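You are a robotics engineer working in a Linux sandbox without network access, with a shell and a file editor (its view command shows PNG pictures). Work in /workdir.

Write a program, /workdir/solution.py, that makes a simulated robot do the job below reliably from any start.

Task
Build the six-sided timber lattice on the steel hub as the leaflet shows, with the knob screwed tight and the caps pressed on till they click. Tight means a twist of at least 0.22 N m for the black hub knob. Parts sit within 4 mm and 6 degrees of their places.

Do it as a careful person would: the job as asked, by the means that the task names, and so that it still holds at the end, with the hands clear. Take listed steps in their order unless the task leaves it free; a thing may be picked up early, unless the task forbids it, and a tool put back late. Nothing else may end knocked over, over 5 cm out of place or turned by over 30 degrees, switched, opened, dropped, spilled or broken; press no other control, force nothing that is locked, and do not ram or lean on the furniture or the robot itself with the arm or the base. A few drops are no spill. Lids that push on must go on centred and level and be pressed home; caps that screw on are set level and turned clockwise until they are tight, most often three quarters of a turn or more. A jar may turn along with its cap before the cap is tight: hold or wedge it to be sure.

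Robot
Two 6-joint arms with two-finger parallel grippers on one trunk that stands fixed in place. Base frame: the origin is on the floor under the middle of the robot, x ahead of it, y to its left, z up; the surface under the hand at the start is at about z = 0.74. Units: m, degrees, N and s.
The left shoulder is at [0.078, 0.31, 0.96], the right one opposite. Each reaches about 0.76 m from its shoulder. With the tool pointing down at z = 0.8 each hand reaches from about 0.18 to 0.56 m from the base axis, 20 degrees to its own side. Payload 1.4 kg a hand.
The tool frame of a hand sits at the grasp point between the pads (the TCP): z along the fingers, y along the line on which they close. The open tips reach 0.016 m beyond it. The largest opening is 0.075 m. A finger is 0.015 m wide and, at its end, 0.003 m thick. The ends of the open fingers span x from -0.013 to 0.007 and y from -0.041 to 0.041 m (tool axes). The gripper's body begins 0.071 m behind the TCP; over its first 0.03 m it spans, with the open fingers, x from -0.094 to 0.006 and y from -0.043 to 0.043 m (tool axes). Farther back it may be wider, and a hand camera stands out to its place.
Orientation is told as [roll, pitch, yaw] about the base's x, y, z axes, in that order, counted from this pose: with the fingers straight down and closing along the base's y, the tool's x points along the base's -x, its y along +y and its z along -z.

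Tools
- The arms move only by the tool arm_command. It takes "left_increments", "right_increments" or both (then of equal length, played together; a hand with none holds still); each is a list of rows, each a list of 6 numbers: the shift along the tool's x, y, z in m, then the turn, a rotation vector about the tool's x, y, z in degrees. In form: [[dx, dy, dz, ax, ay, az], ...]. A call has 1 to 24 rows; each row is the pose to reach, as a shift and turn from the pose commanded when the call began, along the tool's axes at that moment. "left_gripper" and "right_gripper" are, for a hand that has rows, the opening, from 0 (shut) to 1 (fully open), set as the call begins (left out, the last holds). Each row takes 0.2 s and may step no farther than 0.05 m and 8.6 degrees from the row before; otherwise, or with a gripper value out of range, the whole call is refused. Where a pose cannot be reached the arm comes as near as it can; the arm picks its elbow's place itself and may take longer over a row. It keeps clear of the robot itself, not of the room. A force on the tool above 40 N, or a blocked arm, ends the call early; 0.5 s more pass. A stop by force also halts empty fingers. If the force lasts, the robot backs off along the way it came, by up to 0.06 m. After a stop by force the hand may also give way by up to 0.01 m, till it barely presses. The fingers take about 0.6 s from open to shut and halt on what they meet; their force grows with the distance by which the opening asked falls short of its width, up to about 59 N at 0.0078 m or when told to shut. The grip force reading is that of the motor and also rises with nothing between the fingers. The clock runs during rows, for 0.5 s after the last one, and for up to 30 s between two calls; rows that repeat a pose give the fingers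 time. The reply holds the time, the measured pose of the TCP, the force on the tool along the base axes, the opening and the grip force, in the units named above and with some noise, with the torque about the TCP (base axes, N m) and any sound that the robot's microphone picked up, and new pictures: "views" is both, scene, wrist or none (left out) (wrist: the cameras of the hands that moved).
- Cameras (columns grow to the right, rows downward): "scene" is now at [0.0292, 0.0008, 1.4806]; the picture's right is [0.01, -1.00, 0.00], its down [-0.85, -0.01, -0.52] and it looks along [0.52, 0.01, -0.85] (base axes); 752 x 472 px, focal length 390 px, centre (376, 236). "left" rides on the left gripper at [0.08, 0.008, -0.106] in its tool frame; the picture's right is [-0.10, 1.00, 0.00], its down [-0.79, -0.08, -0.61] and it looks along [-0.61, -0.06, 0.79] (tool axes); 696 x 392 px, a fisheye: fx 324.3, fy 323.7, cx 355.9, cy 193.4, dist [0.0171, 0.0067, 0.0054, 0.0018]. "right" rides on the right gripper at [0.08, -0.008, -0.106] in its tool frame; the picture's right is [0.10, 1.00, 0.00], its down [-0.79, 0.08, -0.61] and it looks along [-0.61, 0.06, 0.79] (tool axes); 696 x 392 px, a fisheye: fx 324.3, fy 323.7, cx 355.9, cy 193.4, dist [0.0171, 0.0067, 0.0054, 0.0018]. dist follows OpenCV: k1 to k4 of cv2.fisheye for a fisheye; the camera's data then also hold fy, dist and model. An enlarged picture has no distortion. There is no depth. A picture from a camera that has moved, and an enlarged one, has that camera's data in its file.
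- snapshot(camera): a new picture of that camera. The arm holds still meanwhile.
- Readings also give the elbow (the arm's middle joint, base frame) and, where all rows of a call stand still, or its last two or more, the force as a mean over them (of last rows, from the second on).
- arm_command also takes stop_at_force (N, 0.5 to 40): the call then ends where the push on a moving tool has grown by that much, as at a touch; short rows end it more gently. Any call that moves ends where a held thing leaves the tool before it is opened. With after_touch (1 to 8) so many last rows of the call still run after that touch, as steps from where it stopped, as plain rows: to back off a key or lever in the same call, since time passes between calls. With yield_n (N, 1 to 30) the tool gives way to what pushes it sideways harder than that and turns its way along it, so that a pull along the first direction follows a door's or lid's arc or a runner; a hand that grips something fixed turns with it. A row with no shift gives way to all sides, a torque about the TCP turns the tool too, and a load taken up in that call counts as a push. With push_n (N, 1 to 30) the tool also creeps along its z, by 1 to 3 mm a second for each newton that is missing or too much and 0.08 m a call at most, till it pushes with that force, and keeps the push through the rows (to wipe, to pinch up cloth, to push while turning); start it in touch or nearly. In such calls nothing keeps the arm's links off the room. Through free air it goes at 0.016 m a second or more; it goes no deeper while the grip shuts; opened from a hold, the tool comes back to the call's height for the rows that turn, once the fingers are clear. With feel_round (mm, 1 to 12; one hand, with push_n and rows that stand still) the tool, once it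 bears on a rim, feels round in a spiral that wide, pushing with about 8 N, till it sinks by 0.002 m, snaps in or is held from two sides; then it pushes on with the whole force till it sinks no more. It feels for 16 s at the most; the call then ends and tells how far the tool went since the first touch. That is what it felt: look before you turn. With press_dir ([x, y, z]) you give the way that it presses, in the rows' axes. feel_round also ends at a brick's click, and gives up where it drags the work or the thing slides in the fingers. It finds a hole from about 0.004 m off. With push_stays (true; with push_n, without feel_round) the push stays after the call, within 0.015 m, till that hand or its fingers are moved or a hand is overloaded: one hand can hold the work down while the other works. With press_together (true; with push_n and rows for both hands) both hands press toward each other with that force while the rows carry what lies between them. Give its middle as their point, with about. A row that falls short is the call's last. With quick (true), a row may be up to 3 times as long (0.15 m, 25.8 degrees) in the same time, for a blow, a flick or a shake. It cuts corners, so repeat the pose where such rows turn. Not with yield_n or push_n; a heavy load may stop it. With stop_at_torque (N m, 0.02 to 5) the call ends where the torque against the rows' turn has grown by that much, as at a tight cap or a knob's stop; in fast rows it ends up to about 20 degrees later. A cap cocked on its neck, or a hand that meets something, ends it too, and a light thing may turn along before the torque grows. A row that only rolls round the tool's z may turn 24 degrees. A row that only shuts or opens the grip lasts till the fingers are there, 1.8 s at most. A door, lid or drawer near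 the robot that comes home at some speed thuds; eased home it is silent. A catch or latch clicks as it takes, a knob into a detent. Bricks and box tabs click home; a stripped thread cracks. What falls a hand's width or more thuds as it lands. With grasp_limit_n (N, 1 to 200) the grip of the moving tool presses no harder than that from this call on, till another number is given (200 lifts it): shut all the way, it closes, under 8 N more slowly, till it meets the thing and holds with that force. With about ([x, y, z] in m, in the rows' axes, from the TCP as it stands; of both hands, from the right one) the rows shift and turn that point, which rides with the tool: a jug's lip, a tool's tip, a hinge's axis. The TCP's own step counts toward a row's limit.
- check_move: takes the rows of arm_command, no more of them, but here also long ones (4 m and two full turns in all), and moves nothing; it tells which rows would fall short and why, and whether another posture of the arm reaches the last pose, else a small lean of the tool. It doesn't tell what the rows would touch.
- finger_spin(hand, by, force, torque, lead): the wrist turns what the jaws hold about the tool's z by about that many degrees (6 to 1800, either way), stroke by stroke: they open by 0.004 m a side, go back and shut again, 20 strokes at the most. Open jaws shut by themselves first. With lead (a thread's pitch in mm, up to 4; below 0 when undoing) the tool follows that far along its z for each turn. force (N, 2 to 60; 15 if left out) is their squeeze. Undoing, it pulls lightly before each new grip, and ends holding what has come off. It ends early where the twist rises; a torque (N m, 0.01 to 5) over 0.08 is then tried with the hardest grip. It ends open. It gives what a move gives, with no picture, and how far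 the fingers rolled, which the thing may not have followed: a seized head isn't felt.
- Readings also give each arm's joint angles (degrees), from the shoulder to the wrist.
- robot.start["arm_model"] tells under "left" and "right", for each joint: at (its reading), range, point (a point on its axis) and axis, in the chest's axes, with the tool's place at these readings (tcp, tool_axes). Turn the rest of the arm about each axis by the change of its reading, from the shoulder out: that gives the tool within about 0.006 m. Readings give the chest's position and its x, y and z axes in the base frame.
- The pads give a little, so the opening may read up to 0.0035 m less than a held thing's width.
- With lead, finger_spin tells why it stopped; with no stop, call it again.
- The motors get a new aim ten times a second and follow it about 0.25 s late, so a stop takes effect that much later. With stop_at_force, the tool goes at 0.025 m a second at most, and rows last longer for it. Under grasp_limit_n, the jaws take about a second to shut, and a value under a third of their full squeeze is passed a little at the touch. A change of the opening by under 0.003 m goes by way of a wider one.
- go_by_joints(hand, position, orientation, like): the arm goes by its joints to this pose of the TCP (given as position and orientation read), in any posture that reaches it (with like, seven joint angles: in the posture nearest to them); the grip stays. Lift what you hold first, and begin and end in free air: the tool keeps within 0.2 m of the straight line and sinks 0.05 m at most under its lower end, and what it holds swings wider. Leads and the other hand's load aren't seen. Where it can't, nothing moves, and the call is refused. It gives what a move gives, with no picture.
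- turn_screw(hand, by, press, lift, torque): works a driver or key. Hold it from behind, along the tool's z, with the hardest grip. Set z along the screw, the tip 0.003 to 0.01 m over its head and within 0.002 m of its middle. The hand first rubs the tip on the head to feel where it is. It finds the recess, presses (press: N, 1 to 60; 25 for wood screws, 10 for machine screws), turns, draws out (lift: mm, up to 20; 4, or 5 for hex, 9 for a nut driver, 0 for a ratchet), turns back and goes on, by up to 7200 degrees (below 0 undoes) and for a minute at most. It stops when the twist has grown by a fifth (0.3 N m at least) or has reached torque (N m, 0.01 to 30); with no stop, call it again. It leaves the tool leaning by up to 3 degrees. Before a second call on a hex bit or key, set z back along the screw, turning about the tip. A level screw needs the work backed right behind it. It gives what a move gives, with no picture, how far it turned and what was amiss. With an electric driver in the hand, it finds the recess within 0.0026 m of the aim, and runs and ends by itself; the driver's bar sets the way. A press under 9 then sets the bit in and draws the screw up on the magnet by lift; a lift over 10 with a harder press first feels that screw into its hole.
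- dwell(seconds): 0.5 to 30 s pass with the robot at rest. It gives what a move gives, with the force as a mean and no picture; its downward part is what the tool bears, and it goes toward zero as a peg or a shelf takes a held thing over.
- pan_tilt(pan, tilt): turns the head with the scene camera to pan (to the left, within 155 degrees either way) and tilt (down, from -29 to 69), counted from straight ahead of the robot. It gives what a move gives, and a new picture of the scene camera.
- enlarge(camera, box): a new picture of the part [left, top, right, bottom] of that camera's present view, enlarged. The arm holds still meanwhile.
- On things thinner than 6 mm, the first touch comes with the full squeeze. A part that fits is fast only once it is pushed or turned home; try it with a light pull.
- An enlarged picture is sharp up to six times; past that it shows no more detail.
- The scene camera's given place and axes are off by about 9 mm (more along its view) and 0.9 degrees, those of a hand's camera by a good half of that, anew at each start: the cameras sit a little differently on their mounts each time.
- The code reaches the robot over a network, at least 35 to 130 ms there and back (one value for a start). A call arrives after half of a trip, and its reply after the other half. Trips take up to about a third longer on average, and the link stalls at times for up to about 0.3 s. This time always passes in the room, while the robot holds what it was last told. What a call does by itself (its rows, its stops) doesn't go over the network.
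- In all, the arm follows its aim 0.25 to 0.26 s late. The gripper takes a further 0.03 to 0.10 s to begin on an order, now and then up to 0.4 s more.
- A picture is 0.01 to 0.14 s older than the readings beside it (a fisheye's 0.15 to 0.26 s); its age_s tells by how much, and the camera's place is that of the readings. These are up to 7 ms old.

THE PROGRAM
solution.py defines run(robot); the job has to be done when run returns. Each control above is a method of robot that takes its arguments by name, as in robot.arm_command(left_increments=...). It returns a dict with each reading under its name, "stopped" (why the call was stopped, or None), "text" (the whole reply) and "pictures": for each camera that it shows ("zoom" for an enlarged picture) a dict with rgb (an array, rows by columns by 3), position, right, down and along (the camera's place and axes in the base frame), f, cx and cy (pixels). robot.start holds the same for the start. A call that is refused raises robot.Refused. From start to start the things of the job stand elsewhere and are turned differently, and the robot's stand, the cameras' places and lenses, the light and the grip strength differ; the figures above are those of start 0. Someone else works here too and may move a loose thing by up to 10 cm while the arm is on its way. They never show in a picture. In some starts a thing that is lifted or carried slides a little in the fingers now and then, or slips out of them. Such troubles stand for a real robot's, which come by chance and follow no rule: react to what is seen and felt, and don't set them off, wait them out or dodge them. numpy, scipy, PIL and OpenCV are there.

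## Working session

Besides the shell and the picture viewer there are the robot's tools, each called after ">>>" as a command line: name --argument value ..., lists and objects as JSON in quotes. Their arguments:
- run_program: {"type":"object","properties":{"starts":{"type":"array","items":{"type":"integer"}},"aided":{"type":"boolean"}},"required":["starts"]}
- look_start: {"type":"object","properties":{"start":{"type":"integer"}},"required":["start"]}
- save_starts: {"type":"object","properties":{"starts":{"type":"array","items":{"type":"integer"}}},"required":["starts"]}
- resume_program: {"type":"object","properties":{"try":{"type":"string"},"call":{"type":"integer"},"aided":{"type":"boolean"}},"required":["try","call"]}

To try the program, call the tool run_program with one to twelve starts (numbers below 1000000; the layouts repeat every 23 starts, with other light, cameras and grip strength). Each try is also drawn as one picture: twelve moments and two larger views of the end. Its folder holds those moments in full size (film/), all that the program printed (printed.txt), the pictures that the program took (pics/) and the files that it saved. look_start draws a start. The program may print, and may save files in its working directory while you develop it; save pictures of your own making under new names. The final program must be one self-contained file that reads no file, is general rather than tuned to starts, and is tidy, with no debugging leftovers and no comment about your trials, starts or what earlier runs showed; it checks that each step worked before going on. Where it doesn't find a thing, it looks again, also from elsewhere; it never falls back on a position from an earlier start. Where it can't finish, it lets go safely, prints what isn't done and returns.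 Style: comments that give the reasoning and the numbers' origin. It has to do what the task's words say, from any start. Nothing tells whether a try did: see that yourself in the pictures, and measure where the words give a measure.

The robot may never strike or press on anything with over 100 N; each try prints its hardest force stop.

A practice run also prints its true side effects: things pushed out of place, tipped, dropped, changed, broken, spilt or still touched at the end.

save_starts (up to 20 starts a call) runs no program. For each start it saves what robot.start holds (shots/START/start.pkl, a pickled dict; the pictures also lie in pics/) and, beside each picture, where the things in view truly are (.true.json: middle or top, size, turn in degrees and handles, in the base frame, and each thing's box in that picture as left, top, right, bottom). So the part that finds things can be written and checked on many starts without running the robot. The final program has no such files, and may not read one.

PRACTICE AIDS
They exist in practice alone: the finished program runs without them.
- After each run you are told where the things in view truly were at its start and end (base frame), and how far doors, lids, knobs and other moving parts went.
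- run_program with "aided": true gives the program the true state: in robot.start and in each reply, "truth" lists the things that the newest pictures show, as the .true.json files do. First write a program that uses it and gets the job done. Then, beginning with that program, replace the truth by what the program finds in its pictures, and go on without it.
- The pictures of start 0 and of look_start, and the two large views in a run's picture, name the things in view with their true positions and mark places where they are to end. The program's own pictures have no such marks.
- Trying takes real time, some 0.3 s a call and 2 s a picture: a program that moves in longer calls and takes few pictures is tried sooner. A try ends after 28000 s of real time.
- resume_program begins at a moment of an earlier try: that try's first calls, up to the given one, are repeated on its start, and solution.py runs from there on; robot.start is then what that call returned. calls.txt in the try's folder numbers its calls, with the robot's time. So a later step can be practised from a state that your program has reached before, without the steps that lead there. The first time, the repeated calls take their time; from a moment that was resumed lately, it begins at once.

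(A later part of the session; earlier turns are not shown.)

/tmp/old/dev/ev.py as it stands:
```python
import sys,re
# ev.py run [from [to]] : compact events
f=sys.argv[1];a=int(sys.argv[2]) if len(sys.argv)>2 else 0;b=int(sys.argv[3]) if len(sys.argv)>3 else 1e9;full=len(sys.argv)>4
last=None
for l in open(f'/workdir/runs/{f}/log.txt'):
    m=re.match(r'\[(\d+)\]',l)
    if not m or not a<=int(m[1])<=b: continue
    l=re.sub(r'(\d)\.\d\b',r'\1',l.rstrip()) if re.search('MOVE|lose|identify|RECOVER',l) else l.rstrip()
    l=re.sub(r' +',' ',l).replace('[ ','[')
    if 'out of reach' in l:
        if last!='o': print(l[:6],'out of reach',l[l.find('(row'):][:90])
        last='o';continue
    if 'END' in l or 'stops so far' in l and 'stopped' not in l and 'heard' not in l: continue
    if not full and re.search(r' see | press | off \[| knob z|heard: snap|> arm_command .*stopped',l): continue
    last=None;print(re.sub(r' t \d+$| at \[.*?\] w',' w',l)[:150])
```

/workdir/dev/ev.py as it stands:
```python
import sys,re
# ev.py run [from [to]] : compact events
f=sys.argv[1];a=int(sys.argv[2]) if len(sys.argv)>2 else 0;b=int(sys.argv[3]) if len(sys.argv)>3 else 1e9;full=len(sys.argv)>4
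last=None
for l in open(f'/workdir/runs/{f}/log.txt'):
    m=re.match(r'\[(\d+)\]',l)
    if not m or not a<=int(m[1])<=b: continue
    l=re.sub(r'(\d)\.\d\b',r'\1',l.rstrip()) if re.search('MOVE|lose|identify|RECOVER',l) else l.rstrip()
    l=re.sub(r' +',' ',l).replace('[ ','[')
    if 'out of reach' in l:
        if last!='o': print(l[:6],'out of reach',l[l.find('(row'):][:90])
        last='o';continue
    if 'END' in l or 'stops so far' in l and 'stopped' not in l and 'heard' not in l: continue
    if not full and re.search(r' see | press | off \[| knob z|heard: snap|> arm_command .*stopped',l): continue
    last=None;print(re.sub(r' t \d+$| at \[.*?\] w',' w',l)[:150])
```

>>> run_program --starts '[92,93,94,95,96,97,98,99,100,101,102,103]'

```text
start 92: the program ran to its end; ended at 856 s after 336 calls; force stops 0; side effects: none; picture: runs/035_start92/film.png
truly, at the start (base frame, m): steel hub middle [0.461, -0.095, 0.76], turned -84.0 degrees; dark spoke middle [0.339, 0.239, 0.77], turned -99.0 degrees; dark spoke middle [0.431, 0.28, 0.77], turned -78.0 degrees; dark spoke middle [0.593, 0.428, 0.77], turned 87.0 degrees; dark spoke middle [0.518, 0.06, 0.77], turned 179.0 degrees; dark spoke middle [0.819, 0.215, 0.77], turned -145.0 degrees; dark spoke middle [0.457, 0.43, 0.77], turned -129.0 degrees; pale lath middle [0.427, -0.362, 0.745], turned -74.0 degrees; pale lath middle [0.672, -0.326, 0.745], turned -44.0 degrees; pale lath middle [0.371, -0.559, 0.745], turned 112.0 degrees; pale lath middle [0.575, -0.443, 0.745], turned -168.0 degrees; pale lath middle [0.412, -0.202, 0.745], turned -174.0 degrees; pale lath middle [0.619, -0.131, 0.745], turned 39.0 degrees; orange pin cap middle [0.362, 0.443, 0.748], turned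 -111.0 degrees; orange pin cap middle [0.366, 0.363, 0.748], turned -169.0 degrees; orange pin cap middle [0.722, 0.274, 0.748], turned -153.0 degrees
truly, at the end (base frame, m): steel hub middle [0.416, 0.021, 0.76], turned -40.0 degrees; dark spoke middle [0.339, 0.239, 0.77], turned -99.0 degrees; dark spoke middle [0.431, 0.28, 0.77], turned -78.0 degrees; dark spoke middle [0.593, 0.428, 0.77], turned 87.0 degrees; dark spoke middle [0.489, -0.305, 0.77], turned 100.0 degrees; dark spoke middle [0.819, 0.215, 0.77], turned -145.0 degrees; dark spoke middle [0.457, 0.43, 0.77], turned -129.0 degrees; pale lath middle [0.427, -0.362, 0.745], turned -74.0 degrees; pale lath middle [0.672, -0.326, 0.745], turned -44.0 degrees; pale lath middle [0.371, -0.559, 0.745], turned 112.0 degrees; pale lath middle [0.575, -0.443, 0.745], turned -168.0 degrees; pale lath middle [0.412, -0.202, 0.745], turned -174.0 degrees; pale lath middle [0.628, -0.093, 0.745], turned 50.0 degrees; orange pin cap middle [0.362, 0.443, 0.748], turned -111.0 degrees; orange pin cap middle [0.366, 0.363, 0.748], turned -169.0 degrees; orange pin cap middle [0.722, 0.274, 0.748], turned -153.0 degrees
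Setback: the right arm was stopped: stopped in row 2 (right hand): the held thing left the tool; the commanded pose is now the measured one.
Setback: a lath isn't where it was.
calls 336 t 856.0 cpu 259 MB 499 seated 0 skews [] ["the knob isn't tight", "a spoke of step 2 isn't mounted", "a spoke of step 2 isn't mounted"]

start 93: the program ran to its end; ended at 1544 s after 674 calls; force stops 0; side effects: none; picture: runs/035_start93/film.png
truly, at the start (base frame, m): steel hub middle [0.37, 0.112, 0.76], turned 160.0 degrees; dark spoke middle [0.385, 0.256, 0.77], turned -11.0 degrees; dark spoke middle [0.325, 0.432, 0.77], turned 86.0 degrees; dark spoke middle [0.708, 0.408, 0.77], turned 179.0 degrees; dark spoke middle [0.405, 0.368, 0.77], turned -117.0 degrees; dark spoke middle [0.547, 0.32, 0.77], turned 17.0 degrees; dark spoke middle [0.595, 0.507, 0.77], turned 70.0 degrees; pale lath middle [0.552, 0.0, 0.745], turned 176.0 degrees; pale lath middle [0.275, -0.127, 0.745], turned -97.0 degrees; pale lath middle [0.359, -0.079, 0.745], turned -96.0 degrees; pale lath middle [0.421, -0.167, 0.745], turned -93.0 degrees; pale lath middle [0.562, -0.165, 0.745], turned -138.0 degrees; pale lath middle [0.58, -0.325, 0.745], turned 172.0 degrees; orange pin cap middle [0.277, 0.594, 0.748], turned -1.0 degrees; orange pin cap middle [0.23, 0.353, 0.748], turned 93.0 degrees; orange pin cap middle [0.33, 0.583, 0.748], turned 102.0 degrees
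truly, at the end (base frame, m): steel hub middle [0.375, -0.008, 0.761], turned 158.0 degrees; dark spoke middle [0.302, -0.067, 0.77], turned -141.0 degrees; dark spoke middle [0.447, 0.05, 0.77], turned 39.0 degrees; dark spoke middle [0.361, 0.083, 0.77], turned 99.0 degrees; dark spoke middle [0.288, 0.025, 0.77], turned 159.0 degrees; dark spoke middle [0.388, -0.101, 0.77], turned -81.0 degrees; dark spoke middle [0.461, -0.043, 0.77], turned -21.0 degrees; pale lath middle [0.251, -0.027, 0.774], turned -81.0 degrees; pale lath middle [0.453, -0.107, 0.774], turned -142.0 degrees; pale lath middle [0.329, -0.126, 0.785], turned 159.0 degrees; pale lath middle [0.297, 0.09, 0.785], turned -141.0 degrees; pale lath middle [0.421, 0.108, 0.773], turned 159.0 degrees; pale lath middle [0.498, 0.01, 0.785], turned -81.0 degrees; orange pin cap middle [0.353, 0.135, 0.799], turned -83.0 degrees; orange pin cap middle [0.24, 0.044, 0.799], turned -5.0 degrees; orange pin cap middle [0.509, -0.062, 0.799], turned 5.0 degrees
Setback: a joint of the left arm is at its end.
Setback: a joint of the left arm is at its end.
calls 674 t 1543.4 cpu 226 MB 239 seated 19 skews [1.5 1.0 1.7 1.8 1.5 0.9] []

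start 94: the program ran to its end; ended at 1616 s after 702 calls; force stops 0; side effects: none; picture: runs/035_start94/film.png
truly, at the start (base frame, m): steel hub middle [0.511, 0.044, 0.76], turned -1.0 degrees; dark spoke middle [0.365, 0.483, 0.77], turned 39.0 degrees; dark spoke middle [0.255, 0.065, 0.77], turned 66.0 degrees; dark spoke middle [0.519, 0.47, 0.77], turned 56.0 degrees; dark spoke middle [0.753, 0.257, 0.77], turned 106.0 degrees; dark spoke middle [0.41, 0.289, 0.77], turned -47.0 degrees; dark spoke middle [0.288, 0.258, 0.77], turned 77.0 degrees; pale lath middle [0.269, -0.312, 0.745], turned -98.0 degrees; pale lath middle [0.363, -0.162, 0.745], turned 116.0 degrees; pale lath middle [0.509, -0.178, 0.745], turned -99.0 degrees; pale lath middle [0.236, -0.112, 0.745], turned -90.0 degrees; pale lath middle [0.563, -0.395, 0.745], turned 30.0 degrees; pale lath middle [0.426, -0.358, 0.745], turned -103.0 degrees; orange pin cap middle [0.23, 0.225, 0.748], turned -50.0 degrees; orange pin cap middle [0.23, 0.164, 0.748], turned -88.0 degrees; orange pin cap middle [0.55, 0.264, 0.748], turned 103.0 degrees
truly, at the end (base frame, m): steel hub middle [0.36, -0.018, 0.761], turned -12.0 degrees; dark spoke middle [0.299, -0.088, 0.77], turned -131.0 degrees; dark spoke middle [0.451, -0.035, 0.77], turned -10.0 degrees; dark spoke middle [0.39, -0.105, 0.77], turned -70.0 degrees; dark spoke middle [0.268, 0.0, 0.77], turned 169.0 degrees; dark spoke middle [0.421, 0.053, 0.77], turned 50.0 degrees; dark spoke middle [0.33, 0.071, 0.77], turned 110.0 degrees; pale lath middle [0.455, -0.099, 0.785], turned -131.0 degrees; pale lath middle [0.336, -0.141, 0.774], turned 169.0 degrees; pale lath middle [0.478, 0.024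, 0.773], turned -71.0 degrees; pale lath middle [0.383, 0.106, 0.785], turned 169.0 degrees; pale lath middle [0.241, -0.058, 0.785], turned 109.0 degrees; pale lath middle [0.264, 0.064, 0.774], turned -131.0 degrees; orange pin cap middle [0.217, 0.01, 0.799], turned -92.0 degrees; orange pin cap middle [0.502, -0.045, 0.799], turned -145.0 degrees; orange pin cap middle [0.265, -0.127, 0.799], turned 33.0 degrees
calls 702 t 1615.5 cpu 241 MB 243 seated 19 skews [1.3 1.7 1.2 1.1 1.0 1.3] []

start 95: the program ran to its end; ended at 1552 s after 683 calls; force stops 0; side effects: none; picture: runs/035_start95/film.png
truly, at the start (base frame, m): steel hub middle [0.433, 0.226, 0.76], turned -9.0 degrees; dark spoke middle [0.25, 0.382, 0.77], turned -78.0 degrees; dark spoke middle [0.326, 0.486, 0.77], turned 82.0 degrees; dark spoke middle [0.258, 0.133, 0.77], turned 98.0 degrees; dark spoke middle [0.476, 0.38, 0.77], turned 96.0 degrees; dark spoke middle [0.572, 0.146, 0.77], turned -107.0 degrees; dark spoke middle [0.538, 0.609, 0.77], turned -133.0 degrees; pale lath middle [0.424, -0.022, 0.745], turned 98.0 degrees; pale lath middle [0.328, -0.183, 0.745], turned 90.0 degrees; pale lath middle [0.399, -0.223, 0.745], turned -92.0 degrees; pale lath middle [0.301, -0.009, 0.745], turned 155.0 degrees; pale lath middle [0.545, -0.041, 0.745], turned 149.0 degrees; pale lath middle [0.523, -0.183, 0.745], turned -7.0 degrees; orange pin cap middle [0.334, 0.305, 0.748], turned 164.0 degrees; orange pin cap middle [0.562, 0.449, 0.748], turned -63.0 degrees; orange pin cap middle [0.481, 0.487, 0.748], turned 28.0 degrees
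truly, at the end (base frame, m): steel hub middle [0.376, 0.105, 0.761], turned -41.0 degrees; dark spoke middle [0.358, 0.014, 0.77], turned -101.0 degrees; dark spoke middle [0.445, 0.044, 0.77], turned -41.0 degrees; dark spoke middle [0.305, 0.166, 0.77], turned 139.0 degrees; dark spoke middle [0.463, 0.135, 0.77], turned 20.0 degrees; dark spoke middle [0.288, 0.075, 0.77], turned -161.0 degrees; dark spoke middle [0.393, 0.196, 0.77], turned 80.0 degrees; pale lath middle [0.334, 0.224, 0.774], turned -161.0 degrees; pale lath middle [0.416, -0.014, 0.785], turned 19.0 degrees; pale lath middle [0.293, 0.01, 0.773], turned 139.0 degrees; pale lath middle [0.458, 0.2, 0.785], turned 139.0 degrees; pale lath middle [0.498, 0.081, 0.774], turned 79.0 degrees; pale lath middle [0.252, 0.128, 0.785], turned 79.0 degrees; orange pin cap middle [0.239, 0.057, 0.799], turned 123.0 degrees; orange pin cap middle [0.485, 0.009, 0.799], turned -119.0 degrees; orange pin cap middle [0.512, 0.153, 0.799], turned -43.0 degrees
calls 683 t 1551.5 cpu 231 MB 241 seated 19 skews [0.6 1.2 1.0 0.4 0.6 0.6] []

start 96: the program ran to its end; ended at 1701 s after 743 calls; force stops 0; side effects: none; picture: runs/035_start96/film.png
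truly, at the start (base frame, m): steel hub middle [0.511, 0.047, 0.76], turned -18.0 degrees; dark spoke middle [0.476, 0.547, 0.77], turned -65.0 degrees; dark spoke middle [0.559, 0.208, 0.77], turned -136.0 degrees; dark spoke middle [0.411, 0.393, 0.77], turned -26.0 degrees; dark spoke middle [0.444, 0.308, 0.77], turned -179.0 degrees; dark spoke middle [0.67, -0.035, 0.77], turned -89.0 degrees; dark spoke middle [0.726, 0.369, 0.77], turned -150.0 degrees; pale lath middle [0.368, -0.025, 0.745], turned 96.0 degrees; pale lath middle [0.459, -0.316, 0.745], turned -74.0 degrees; pale lath middle [0.444, -0.119, 0.745], turned -82.0 degrees; pale lath middle [0.546, -0.476, 0.745], turned -105.0 degrees; pale lath middle [0.563, -0.284, 0.745], turned -91.0 degrees; pale lath middle [0.675, -0.26, 0.745], turned -123.0 degrees; orange pin cap middle [0.557, 0.346, 0.748], turned 35.0 degrees; orange pin cap middle [0.526, 0.397, 0.748], turned -38.0 degrees; orange pin cap middle [0.583, 0.431, 0.748], turned 119.0 degrees
truly, at the end (base frame, m): steel hub middle [0.423, 0.037, 0.761], turned -52.0 degrees; dark spoke middle [0.331, 0.024, 0.77], turned -171.0 degrees; dark spoke middle [0.365, 0.11, 0.77], turned 129.0 degrees; dark spoke middle [0.388, -0.05, 0.77], turned -111.0 degrees; dark spoke middle [0.456, 0.124, 0.77], turned 70.0 degrees; dark spoke middle [0.514, 0.051, 0.77], turned 10.0 degrees; dark spoke middle [0.481, -0.035, 0.77], turned -51.0 degrees; pale lath middle [0.325, -0.041, 0.784], turned 128.0 degrees; pale lath middle [0.305, 0.083, 0.773], turned 69.0 degrees; pale lath middle [0.52, 0.116, 0.773], turned 129.0 degrees; pale lath middle [0.539, -0.008, 0.784], turned 69.0 degrees; pale lath middle [0.442, -0.087, 0.773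], turned 9.0 degrees; pale lath middle [0.403, 0.161, 0.784], turned -171.0 degrees; orange pin cap middle [0.475, 0.172, 0.799], turned 13.0 degrees; orange pin cap middle [0.28, 0.016, 0.799], turned -105.0 degrees; orange pin cap middle [0.37, -0.098, 0.799], turned 52.0 degrees
calls 743 t 1701.2 cpu 247 MB 258 seated 19 skews [1.7 1.5 1.0 0.9 1.0 1.4] []

start 97: the program ran to its end; ended at 1548 s after 670 calls; force stops 0; side effects: none; picture: runs/035_start97/film.png
truly, at the start (base frame, m): steel hub middle [0.267, 0.1, 0.76], turned -39.0 degrees; dark spoke middle [0.288, 0.416, 0.77], turned -83.0 degrees; dark spoke middle [0.474, 0.548, 0.77], turned 124.0 degrees; dark spoke middle [0.352, 0.712, 0.77], turned -4.0 degrees; dark spoke middle [0.275, 0.275, 0.77], turned -162.0 degrees; dark spoke middle [0.535, 0.72, 0.77], turned 147.0 degrees; dark spoke middle [0.429, 0.229, 0.77], turned -147.0 degrees; pale lath middle [0.389, -0.286, 0.745], turned 8.0 degrees; pale lath middle [0.386, 0.061, 0.745], turned -91.0 degrees; pale lath middle [0.442, -0.218, 0.745], turned 0.0 degrees; pale lath middle [0.43, -0.005, 0.745], turned -90.0 degrees; pale lath middle [0.531, 0.246, 0.745], turned 90.0 degrees; pale lath middle [0.563, -0.097, 0.745], turned -153.0 degrees; orange pin cap middle [0.312, 0.558, 0.748], turned -138.0 degrees; orange pin cap middle [0.242, 0.556, 0.748], turned 146.0 degrees; orange pin cap middle [0.356, 0.519, 0.748], turned 24.0 degrees
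truly, at the end (base frame, m): steel hub middle [0.368, 0.08, 0.761], turned 18.0 degrees; dark spoke middle [0.298, 0.141, 0.77], turned 139.0 degrees; dark spoke middle [0.456, 0.11, 0.77], turned 20.0 degrees; dark spoke middle [0.438, 0.019, 0.77], turned -41.0 degrees; dark spoke middle [0.28, 0.05, 0.77], turned -161.0 degrees; dark spoke middle [0.35, -0.011, 0.77], turned -101.0 degrees; dark spoke middle [0.386, 0.17, 0.77], turned 80.0 degrees; pale lath middle [0.409, -0.039, 0.785], turned 19.0 degrees; pale lath middle [0.285, -0.015, 0.774], turned -41.0 degrees; pale lath middle [0.245, 0.104, 0.785], turned 79.0 degrees; pale lath middle [0.327, 0.198, 0.774], turned 19.0 degrees; pale lath middle [0.45, 0.174, 0.785], turned 139.0 degrees; pale lath middle [0.491, 0.056, 0.773], turned -101.0 degrees; orange pin cap middle [0.34, -0.062, 0.799], turned 135.0 degrees; orange pin cap middle [0.395, 0.222, 0.799], turned 103.0 degrees; orange pin cap middle [0.259, 0.175, 0.799], turned -19.0 degrees
calls 670 t 1547.8 cpu 221 MB 259 seated 19 skews [1.1 1.0 1.2 1.0 1.2 1.7] []

start 98: the program ran to its end; ended at 1725 s after 724 calls; force stops 1, the hardest at 40 N; side effects: none; picture: runs/035_start98/film.png
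truly, at the start (base frame, m): steel hub middle [0.415, 0.12, 0.76], turned -90.0 degrees; dark spoke middle [0.308, 0.382, 0.77], turned 115.0 degrees; dark spoke middle [0.28, 0.118, 0.77], turned -2.0 degrees; dark spoke middle [0.629, 0.513, 0.77], turned 143.0 degrees; dark spoke middle [0.353, 0.553, 0.77], turned 129.0 degrees; dark spoke middle [0.559, 0.186, 0.77], turned -21.0 degrees; dark spoke middle [0.656, 0.413, 0.77], turned -10.0 degrees; pale lath middle [0.235, -0.151, 0.745], turned -87.0 degrees; pale lath middle [0.384, -0.175, 0.745], turned -168.0 degrees; pale lath middle [0.375, -0.383, 0.745], turned -89.0 degrees; pale lath middle [0.438, -0.071, 0.745], turned -1.0 degrees; pale lath middle [0.673, -0.221, 0.745], turned 74.0 degrees; pale lath middle [0.579, -0.19, 0.745], turned -77.0 degrees; orange pin cap middle [0.235, 0.247, 0.748], turned -142.0 degrees; orange pin cap middle [0.514, 0.393, 0.748], turned 94.0 degrees; orange pin cap middle [0.544, 0.661, 0.748], turned -58.0 degrees
truly, at the end (base frame, m): steel hub middle [0.4, 0.064, 0.761], turned -102.0 degrees; dark spoke middle [0.312, 0.034, 0.77], turned -161.0 degrees; dark spoke middle [0.488, 0.094, 0.77], turned 19.0 degrees; dark spoke middle [0.418, 0.155, 0.77], turned 80.0 degrees; dark spoke middle [0.382, -0.028, 0.77], turned -101.0 degrees; dark spoke middle [0.33, 0.125, 0.77], turned 140.0 degrees; dark spoke middle [0.47, 0.002, 0.77], turned -41.0 degrees; pale lath middle [0.483, 0.158, 0.774], turned -41.0 degrees; pale lath middle [0.44, -0.055, 0.773], turned -161.0 degrees; pale lath middle [0.277, 0.088, 0.774], turned 79.0 degrees; pale lath middle [0.359, 0.182, 0.785], turned 19.0 degrees; pale lath middle [0.523, 0.039, 0.785], turned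 79.0 degrees; pale lath middle [0.318, -0.031, 0.785], turned -41.0 degrees; orange pin cap middle [0.291, 0.159, 0.799], turned 100.0 degrees; orange pin cap middle [0.372, -0.079, 0.799], turned 36.0 degrees; orange pin cap middle [0.509, -0.032, 0.799], turned -85.0 degrees
Setback: the left arm was stopped: stopped in row 20 (left hand): the force on the tool passed its limit at 40 N (the readings are from after the stop); the commanded pose is now the measured one.
Setback: the right arm was stopped: stopped in row 11 (right hand): the held thing left the tool; the commanded pose is now the measured one.
Setback: the right arm was stopped: stopped in row 1 (right hand): the held thing left the tool; the commanded pose is now the measured one.
calls 724 t 1724.8 cpu 247 MB 255 seated 19 skews [1.6 1.5 1.6 1.3 1.2 1.1] []

start 99: the program ran to its end; ended at 1729 s after 754 calls; force stops 0; side effects: none; picture: runs/035_start99/film.png
truly, at the start (base frame, m): steel hub middle [0.455, 0.138, 0.76], turned 96.0 degrees; dark spoke middle [0.326, 0.309, 0.77], turned -127.0 degrees; dark spoke middle [0.301, 0.564, 0.77], turned -64.0 degrees; dark spoke middle [0.303, 0.157, 0.77], turned -59.0 degrees; dark spoke middle [0.435, 0.567, 0.77], turned 48.0 degrees; dark spoke middle [0.656, 0.511, 0.77], turned 67.0 degrees; dark spoke middle [0.53, 0.311, 0.77], turned -102.0 degrees; pale lath middle [0.357, -0.083, 0.745], turned 102.0 degrees; pale lath middle [0.443, -0.309, 0.745], turned -12.0 degrees; pale lath middle [0.471, -0.153, 0.745], turned 84.0 degrees; pale lath middle [0.703, -0.143, 0.745], turned -175.0 degrees; pale lath middle [0.56, -0.174, 0.745], turned -89.0 degrees; pale lath middle [0.535, 0.039, 0.745],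 turned -173.0 degrees; orange pin cap middle [0.408, 0.659, 0.748], turned 117.0 degrees; orange pin cap middle [0.409, 0.368, 0.748], turned -40.0 degrees; orange pin cap middle [0.566, 0.556, 0.748], turned 7.0 degrees
truly, at the end (base frame, m): steel hub middle [0.378, 0.046, 0.761], turned 78.0 degrees; dark spoke middle [0.309, 0.108, 0.77], turned 139.0 degrees; dark spoke middle [0.291, 0.016, 0.77], turned -160.0 degrees; dark spoke middle [0.466, 0.077, 0.77], turned 20.0 degrees; dark spoke middle [0.361, -0.045, 0.77], turned -100.0 degrees; dark spoke middle [0.449, -0.015, 0.77], turned -40.0 degrees; dark spoke middle [0.396, 0.138, 0.77], turned 79.0 degrees; pale lath middle [0.256, 0.07, 0.773], turned 79.0 degrees; pale lath middle [0.42, -0.072, 0.774], turned 19.0 degrees; pale lath middle [0.296, -0.048, 0.785], turned -41.0 degrees; pale lath middle [0.502, 0.023, 0.785], turned -101.0 degrees; pale lath middle [0.338, 0.165, 0.785], turned -161.0 degrees; pale lath middle [0.461, 0.142, 0.774], turned 139.0 degrees; orange pin cap middle [0.352, -0.096, 0.799], turned 30.0 degrees; orange pin cap middle [0.27, 0.142, 0.799], turned -127.0 degrees; orange pin cap middle [0.406, 0.189, 0.799], turned -34.0 degrees
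Setback: the fingers don't get down beside a spoke.
calls 754 t 1728.9 cpu 240 MB 249 seated 19 skews [1.6 0.9 0.7 1.3 1.7 1.6] []

start 100: the program ran to its end; ended at 1574 s after 677 calls; force stops 0; side effects: none; picture: runs/035_start100/film.png
truly, at the start (base frame, m): steel hub middle [0.453, 0.02, 0.76], turned -126.0 degrees; dark spoke middle [0.317, 0.045, 0.77], turned 75.0 degrees; dark spoke middle [0.578, 0.343, 0.77], turned 17.0 degrees; dark spoke middle [0.427, 0.213, 0.77], turned -97.0 degrees; dark spoke middle [0.366, 0.286, 0.77], turned 84.0 degrees; dark spoke middle [0.551, 0.12, 0.77], turned 0.0 degrees; dark spoke middle [0.567, 0.241, 0.77], turned 17.0 degrees; pale lath middle [0.501, -0.395, 0.745], turned -22.0 degrees; pale lath middle [0.304, -0.386, 0.745], turned -93.0 degrees; pale lath middle [0.35, -0.202, 0.745], turned -136.0 degrees; pale lath middle [0.486, -0.189, 0.745], turned -84.0 degrees; pale lath middle [0.582, -0.207, 0.745], turned 63.0 degrees; pale lath middle [0.717, -0.426, 0.745], turned 117.0 degrees; orange pin cap middle [0.441, 0.361, 0.748], turned -35.0 degrees; orange pin cap middle [0.293, 0.351, 0.748], turned -131.0 degrees; orange pin cap middle [0.34, 0.447, 0.748], turned -104.0 degrees
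truly, at the end (base frame, m): steel hub middle [0.378, 0.075, 0.761], turned -102.0 degrees; dark spoke middle [0.309, 0.137, 0.77], turned 138.0 degrees; dark spoke middle [0.467, 0.104, 0.77], turned 18.0 degrees; dark spoke middle [0.29, 0.046, 0.77], turned -161.0 degrees; dark spoke middle [0.398, 0.166, 0.77], turned 78.0 degrees; dark spoke middle [0.359, -0.016, 0.77], turned -101.0 degrees; dark spoke middle [0.447, 0.013, 0.77], turned -42.0 degrees; pale lath middle [0.339, 0.194, 0.774], turned 18.0 degrees; pale lath middle [0.295, -0.019, 0.773], turned -41.0 degrees; pale lath middle [0.418, -0.044, 0.785], turned -162.0 degrees; pale lath middle [0.255, 0.101, 0.785], turned -102.0 degrees; pale lath middle [0.501, 0.049, 0.774], turned 78.0 degrees; pale lath middle [0.462, 0.169, 0.785], turned 138.0 degrees; orange pin cap middle [0.408, 0.217, 0.799], turned -62.0 degrees; orange pin cap middle [0.27, 0.172, 0.799], turned 141.0 degrees; orange pin cap middle [0.516, 0.12, 0.799], turned -146.0 degrees
calls 677 t 1574.3 cpu 238 MB 243 seated 19 skews [0.5 0.7 1.2 1.2 0.9 0.7] []

start 101: the program ran to its end; ended at 1957 s after 818 calls; force stops 0; side effects: none; picture: runs/035_start101/film.png
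truly, at the start (base frame, m): steel hub middle [0.446, -0.272, 0.76], turned -99.0 degrees; dark spoke middle [0.285, 0.202, 0.77], turned 101.0 degrees; dark spoke middle [0.517, -0.13, 0.77], turned -165.0 degrees; dark spoke middle [0.428, 0.114, 0.77], turned 99.0 degrees; dark spoke middle [0.519, 0.271, 0.77], turned -127.0 degrees; dark spoke middle [0.756, 0.307, 0.77], turned -62.0 degrees; dark spoke middle [0.574, -0.001, 0.77], turned 36.0 degrees; pale lath middle [0.548, -0.459, 0.745], turned -85.0 degrees; pale lath middle [0.628, -0.419, 0.745], turned 91.0 degrees; pale lath middle [0.328, -0.156, 0.745], turned -104.0 degrees; pale lath middle [0.482, -0.488, 0.745], turned -91.0 degrees; pale lath middle [0.381, -0.438, 0.745], turned 108.0 degrees; pale lath middle [0.625, -0.214, 0.745], turned -96.0 degrees; orange pin cap middle [0.529, 0.08, 0.748], turned -94.0 degrees; orange pin cap middle [0.324, 0.0, 0.748], turned 150.0 degrees; orange pin cap middle [0.435, 0.241, 0.748], turned -1.0 degrees
truly, at the end (base frame, m): steel hub middle [0.373, -0.058, 0.761], turned -71.0 degrees; dark spoke middle [0.465, -0.075, 0.77], turned -10.0 degrees; dark spoke middle [0.312, -0.128, 0.77], turned -131.0 degrees; dark spoke middle [0.282, -0.04, 0.77], turned 169.0 degrees; dark spoke middle [0.343, 0.03, 0.77], turned 109.0 degrees; dark spoke middle [0.404, -0.146, 0.77], turned -70.0 degrees; dark spoke middle [0.434, 0.013, 0.77], turned 50.0 degrees; pale lath middle [0.255, -0.099, 0.774], turned -71.0 degrees; pale lath middle [0.396, 0.066, 0.773], turned 169.0 degrees; pale lath middle [0.469, -0.139, 0.774], turned -130.0 degrees; pale lath middle [0.278, 0.025, 0.785], turned 49.0 degrees; pale lath middle [0.35, -0.181, 0.785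], turned 169.0 degrees; pale lath middle [0.491, -0.015, 0.785], turned -70.0 degrees; orange pin cap middle [0.279, -0.168, 0.799], turned -166.0 degrees; orange pin cap middle [0.516, -0.084, 0.799], turned 123.0 degrees; orange pin cap middle [0.231, -0.03, 0.799], turned -42.0 degrees
Setback: a knob isn't where it was.
calls 818 t 1957.0 cpu 285 MB 551 seated 19 skews [1.2 0.5 0.2 0.7 1.6 1.6] []

start 102: the program ran to its end; ended at 1657 s after 700 calls; force stops 0; side effects: none; picture: runs/035_start102/film.png
truly, at the start (base frame, m): steel hub middle [0.517, 0.082, 0.76], turned 87.0 degrees; dark spoke middle [0.291, 0.262, 0.77], turned -85.0 degrees; dark spoke middle [0.372, 0.303, 0.77], turned 103.0 degrees; dark spoke middle [0.504, 0.494, 0.77], turned -27.0 degrees; dark spoke middle [0.719, 0.432, 0.77], turned 91.0 degrees; dark spoke middle [0.497, 0.301, 0.77], turned 29.0 degrees; dark spoke middle [0.637, 0.248, 0.77], turned 83.0 degrees; pale lath middle [0.389, -0.047, 0.745], turned 71.0 degrees; pale lath middle [0.315, -0.256, 0.745], turned 98.0 degrees; pale lath middle [0.579, -0.125, 0.745], turned -64.0 degrees; pale lath middle [0.309, 0.016, 0.745], turned 88.0 degrees; pale lath middle [0.47, -0.289, 0.745], turned -144.0 degrees; pale lath middle [0.67, -0.327, 0.745], turned 117.0 degrees; orange pin cap middle [0.371, 0.155, 0.748], turned -110.0 degrees; orange pin cap middle [0.456, 0.181, 0.748], turned -157.0 degrees; orange pin cap middle [0.345, 0.458, 0.748], turned 111.0 degrees
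truly, at the end (base frame, m): steel hub middle [0.367, -0.059, 0.761], turned 38.0 degrees; dark spoke middle [0.439, -0.001, 0.77], turned 40.0 degrees; dark spoke middle [0.352, 0.032, 0.77], turned 100.0 degrees; dark spoke middle [0.382, -0.152, 0.77], turned -80.0 degrees; dark spoke middle [0.454, -0.092, 0.77], turned -20.0 degrees; dark spoke middle [0.295, -0.118, 0.77], turned -140.0 degrees; dark spoke middle [0.28, -0.027, 0.77], turned 160.0 degrees; pale lath middle [0.288, 0.037, 0.774], turned 40.0 degrees; pale lath middle [0.322, -0.177, 0.774], turned -20.0 degrees; pale lath middle [0.411, 0.058, 0.785], turned -21.0 degrees; pale lath middle [0.491, -0.039, 0.773], turned 99.0 degrees; pale lath middle [0.446, -0.156, 0.785], turned -141.0 degrees; pale lath middle [0.243, -0.08, 0.785], turned -80.0 degrees; orange pin cap middle [0.479, 0.032, 0.799], turned -116.0 degrees; orange pin cap middle [0.344, 0.083, 0.799], turned -179.0 degrees; orange pin cap middle [0.255, -0.152, 0.799], turned -2.0 degrees
calls 700 t 1657.0 cpu 224 MB 262 seated 19 skews [1.3 1.1 1.0 1.8 1.5 1.4] []

start 103: the program ran to its end; ended at 1556 s after 679 calls; force stops 0; side effects: none; picture: runs/035_start103/film.png
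truly, at the start (base frame, m): steel hub middle [0.561, -0.091, 0.76], turned -166.0 degrees; dark spoke middle [0.233, 0.186, 0.77], turned 106.0 degrees; dark spoke middle [0.432, 0.219, 0.77], turned -92.0 degrees; dark spoke middle [0.366, 0.356, 0.77], turned -95.0 degrees; dark spoke middle [0.299, 0.478, 0.77], turned -70.0 degrees; dark spoke middle [0.508, 0.12, 0.77], turned -107.0 degrees; dark spoke middle [0.544, 0.324, 0.77], turned 35.0 degrees; pale lath middle [0.304, -0.334, 0.745], turned 124.0 degrees; pale lath middle [0.36, -0.123, 0.745], turned -6.0 degrees; pale lath middle [0.324, 0.016, 0.745], turned 170.0 degrees; pale lath middle [0.638, -0.332, 0.745], turned 79.0 degrees; pale lath middle [0.51, -0.318, 0.745], turned -90.0 degrees; pale lath middle [0.581, -0.294, 0.745], turned -90.0 degrees; orange pin cap middle [0.429, 0.462, 0.748], turned -122.0 degrees; orange pin cap middle [0.534, 0.408, 0.748], turned 116.0 degrees; orange pin cap middle [0.305, 0.345, 0.748], turned -28.0 degrees
truly, at the end (base frame, m): steel hub middle [0.371, 0.099, 0.761], turned -163.0 degrees; dark spoke middle [0.282, 0.07, 0.77], turned -162.0 degrees; dark spoke middle [0.351, 0.008, 0.77], turned -101.0 degrees; dark spoke middle [0.389, 0.19, 0.77], turned 79.0 degrees; dark spoke middle [0.301, 0.161, 0.77], turned 139.0 degrees; dark spoke middle [0.459, 0.128, 0.77], turned 19.0 degrees; dark spoke middle [0.439, 0.036, 0.77], turned -42.0 degrees; pale lath middle [0.287, 0.005, 0.785], turned 138.0 degrees; pale lath middle [0.454, 0.193, 0.774], turned -41.0 degrees; pale lath middle [0.33, 0.218, 0.785], turned -161.0 degrees; pale lath middle [0.493, 0.073, 0.785], turned 78.0 degrees; pale lath middle [0.409, -0.021, 0.773],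 turned 18.0 degrees; pale lath middle [0.247, 0.125, 0.774], turned -102.0 degrees; orange pin cap middle [0.262, 0.195, 0.799], turned -149.0 degrees; orange pin cap middle [0.341, -0.043, 0.799], turned 75.0 degrees; orange pin cap middle [0.399, 0.241, 0.799], turned -40.0 degrees
calls 679 t 1556.2 cpu 235 MB 248 seated 19 skews [1.8 1.7 1.5 1.2 1.5 1.1] []
```

```bash
cd /workdir; python3 dev/ev.py 035_start92 | cut -c1-150 | grep -v 'END' | head -70
```

```text
[40] ROUND step 2 missing [] hub [459.4 -93.8 35.7] skews []
[40] MOVE carry spoke 3 right to [487 -304] from [518 60 740] lean 0 tilt 36 w 22 cost 5 w
[52] MOVE carry hub 0 right to [417 20] from [459 -93 740] lean 0 tilt 12 w 8 cost 0 w
[61] SETBACK the right arm was stopped: stopped in row 2 (right hand): the held thing left the tool; the commanded pose is now the measured one
[61] RECOVER hub held True op 0 at [468 -88 778]
[62] lose hub 0 [468 -88 779]
[68] identify scene hub True [462 -95 740] [460 -94 740 0 0 35]
[68] ROUND step 2 missing [] hub [460.3 -94.5 35.6] skews []
[68] MOVE carry hub 0 right to [416 20] from [460 -94 740] lean 0 tilt 0 w 8 cost 0 w
[80] MOVE carry lath 11 right to [599 -121] from [618 -132 740] lean 0 tilt 36 w 24 cost 70 w
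[83] lose lath 11 [618 -131 740]
[84] identify right lath True [638 -54 740] [646 -48 740 0 0 42]
[84] SETBACK a lath isn't where it was
[84] RECOVER lath held False op 36 at [646 -48 740]
[91] ROUND step 2 missing [] hub [416.6 20.9 79.6] skews []
[91] MOVE carry lath 11 right to [643 -86] from [646 -48 740] lean 0 tilt 36 w 24 cost 73 w
[102] MOVE carry lath 11 right to [626 -93] from [643 -86 740] lean 0 tilt 36 w 24 cost 73 w
[114] MOVE carry lath 11 right to [626 -93] from [625 -93 740] lean 0 tilt 36 w 24 cost 73 w
[124] MOVE carry lath 11 right to [626 -93] from [626 -94 740] lean 0 tilt 36 w 24 cost 73 w
[136] MOVE carry lath 11 right to [626 -93] from [626 -92 740] lean 0 tilt 36 w 24 cost 73 w
[147] MOVE carry lath 11 right to [626 -93] from [628 -94 740] lean 0 tilt 36 w 24 cost 73 w
[159] MOVE carry lath 11 right to [626 -93] from [627 -94 740] lean 0 tilt 36 w 24 cost 73 w
[171] MOVE carry lath 11 right to [626 -93] from [624 -94 740] lean 0 tilt 36 w 24 cost 73 w
[181] MOVE carry lath 11 right to [626 -93] from [629 -95 740] lean 0 tilt 36 w 24 cost 73 w
[191] MOVE carry lath 11 right to [626 -93] from [626 -95 740] lean 0 tilt 36 w 24 cost 73 w
[201] MOVE carry lath 11 right to [626 -93] from [627 -94 740] lean 0 tilt 36 w 24 cost 73 w
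[212] MOVE carry lath 11 right to [626 -93] from [626 -94 740] lean 0 tilt 36 w 24 cost 73 w
[224] MOVE carry lath 11 right to [626 -93] from [626 -94 740] lean 0 tilt 36 w 24 cost 73 w
[236] MOVE carry lath 11 right to [626 -93] from [626 -94 740] lean 0 tilt 36 w 24 cost 73 w
[246] MOVE carry lath 11 right to [626 -93] from [626 -93 740] lean 0 tilt 36 w 24 cost 73 w
[258] MOVE carry lath 11 right to [626 -93] from [627 -94 740] lean 0 tilt 36 w 24 cost 73 w
[268] MOVE carry lath 11 right to [626 -93] from [627 -93 740] lean 0 tilt 36 w 24 cost 73 w
[280] MOVE carry lath 11 right to [626 -93] from [626 -93 740] lean 0 tilt 36 w 24 cost 73 w
[291] MOVE carry lath 11 right to [626 -93] from [627 -94 740] lean 0 tilt 36 w 24 cost 73 w
[302] MOVE carry lath 11 right to [626 -93] from [626 -95 740] lean 0 tilt 36 w 24 cost 73 w
[312] MOVE carry lath 11 right to [626 -93] from [626 -93 740] lean 0 tilt 36 w 24 cost 73 w
[323] MOVE carry lath 11 right to [626 -93] from [629 -94 740] lean 0 tilt 36 w 24 cost 73 w
```

```bash
cd /workdir; n=$(grep -m1 'SETBACK.*force on the tool' runs/035_start98/log.txt | sed 's/^\[\([0-9]*\)\].*/\1/'); echo $n; python3 dev/ev.py 035_start98 $((n-25)) $((n+25)) 1 | cut -c1-170; for s in 93 94 95 96 97 98 99 100 101 102 103; do echo "$s snaps $(grep -c 'snap' runs/035_start$s/log.txt) pops $(grep -c 'pop' runs/035_start$s/log.txt) thuds $(grep -c thud runs/035_start$s/log.txt) $(grep 'knob z' runs/035_start$s/log.txt | tail -1 | sed 's/.*\(.\{9\}\)\] F.*/\1/')"; done | tr '\n' ';'
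```

```text
113
[88] identify scene lath True [520 -205 740] [521 -205 740 0 0 103]
[88] ROUND step 2 missing [] hub [401.0 60.7 19.8] skews []
[88] MOVE rake lath 11 right to [603 -233] from [672 -225 740] lean 0 tilt 36 w 0 cost 2 w
[90] see l85 | arm [0.4 0.7 1.2] hub [-0.0 -0.0] 0.2s
[91] see l87 | arm [-0.3 -0.5 -0.9] hub [0.0 -0.0] 0.2s
[93] lose lath 11 [672 -225 740]
[100] identify scene lath True [638 -227 740] [638 -227 740 0 0 52]
[100] ROUND step 2 missing [] hub [401.0 60.7 19.7] skews []
[100] MOVE mount spoke 2 left seat 0 from [560 182 740] lean 0 tilt 12 w 22 cost 0 w
[102] see h81 s92 c84 s89 l96 l80 l77 k86 | arm [-0.3 -1.5 0.3] hub [0.3 -0.0] 0.7s
[103] see h79 s91 c81 s94 l96 l93 k87 | arm [0.1 0.5 0.1] hub [0.0 0.1] 0.6s
[107] see S91 h77 c89 c89 c86 s95 c90 l94 s97 s89 l96 | arm [-0.2 0.2 0.1] hub [0.1 0.2] held [0.5 -0.1 -0.8 -0.0 -0.2 -0.4] 1.0s
[109] see S90 h74 c83 c88 c87 c91 l93 s93 s83 | arm [-0.2 0.2 0.1] hub [-0.0 -0.1] held [0.1 0.0 -0.1 0.0 -0.0 0.0] 0.8s
[109] lined off [-0.2 -0.4 18.1 -0.0 -0.1 -0.1] F [-1.1 -0.4 -0.7] op 21.4
[111] press 4 0 dz 6.8 F [-2.0 1.5 5.8]
[112] press 5 0.006 dz 6.5 F [2.0 -1.3 6.4]
[113] > arm_command stops so far: 1, the hardest at 40 N | stopped in row 20 (left hand): the force on the tool passed its limit at 40 N (the readings
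[113] SETBACK the left arm was stopped: stopped in row 20 (left hand): the force on the tool passed its limit at 40 N (the readings are from after the
[113] RECOVER spoke held True op 21 at [488 90 739]
[116] see S95 c85 c86 c87 c84 s87 s99 s93 s95 | arm [-0.8 -0.4 0.4] hub [-0.0 0.1] held [0.3 -0.0 -0.1 -0.1 -0.2 0.2] 0.8s
[124] ROUND step 2 missing [] hub [401.2 60.8 19.7] skews []
[124] MOVE mount spoke 1 left seat 4 from [356 550 740] lean 0 tilt 0 w 22 cost 0 w
[126] see s91 s89 l81 s89 c88 | arm [-0.8 -0.0 0.2] hub [-0.2 -0.2] 0.6s
[127] see s92 s94 l92 s92 c89 | arm [-0.1 -0.2 0.1] hub [-0.0 -0.1] 0.5s
[133] see S61 h81 l86 l76 l92 | arm [-0.8 -0.3 -0.3] hub [0.4 0.1] held [-0.8 0.2 -1.8 0.3 2.5 0.3] 0.8s
[135] see S73 h74 l79 l79 l86 l99 | arm [-0.6 -0.3 -0.3] hub [0.0 0.0] held [-0.3 0.0 -1.0 0.3 0.7 -0.1] 0.8s
[138] lined off [-0.3 0.2 18.2 0.2 -0.1 -0.2] F [-0.1 0.1 -0.7] op 21.1
93 snaps 6 pops 0 thuds 0  49 47 62;94 snaps 6 pops 0 thuds 0  46 53 57;95 snaps 6 pops 0 thuds 0  46 52 54;96 snaps 6 pops 0 thuds 0  23 38 78;97 snaps 6 pops 0 thuds 0  39 55 63;98 snaps 6 pops 0 thuds 0  34 51 50;99 snaps 6 pops 0 thuds 0  46 52 71;100 snaps 6 pops 0 thuds 0  43 48 56;101 snaps 6 pops 0 thuds 0  42 47 58;102 snaps 6 pops 0 thuds 0  40 57 65;103 snaps 6 pops 0 thuds 0  41 45 59;
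```

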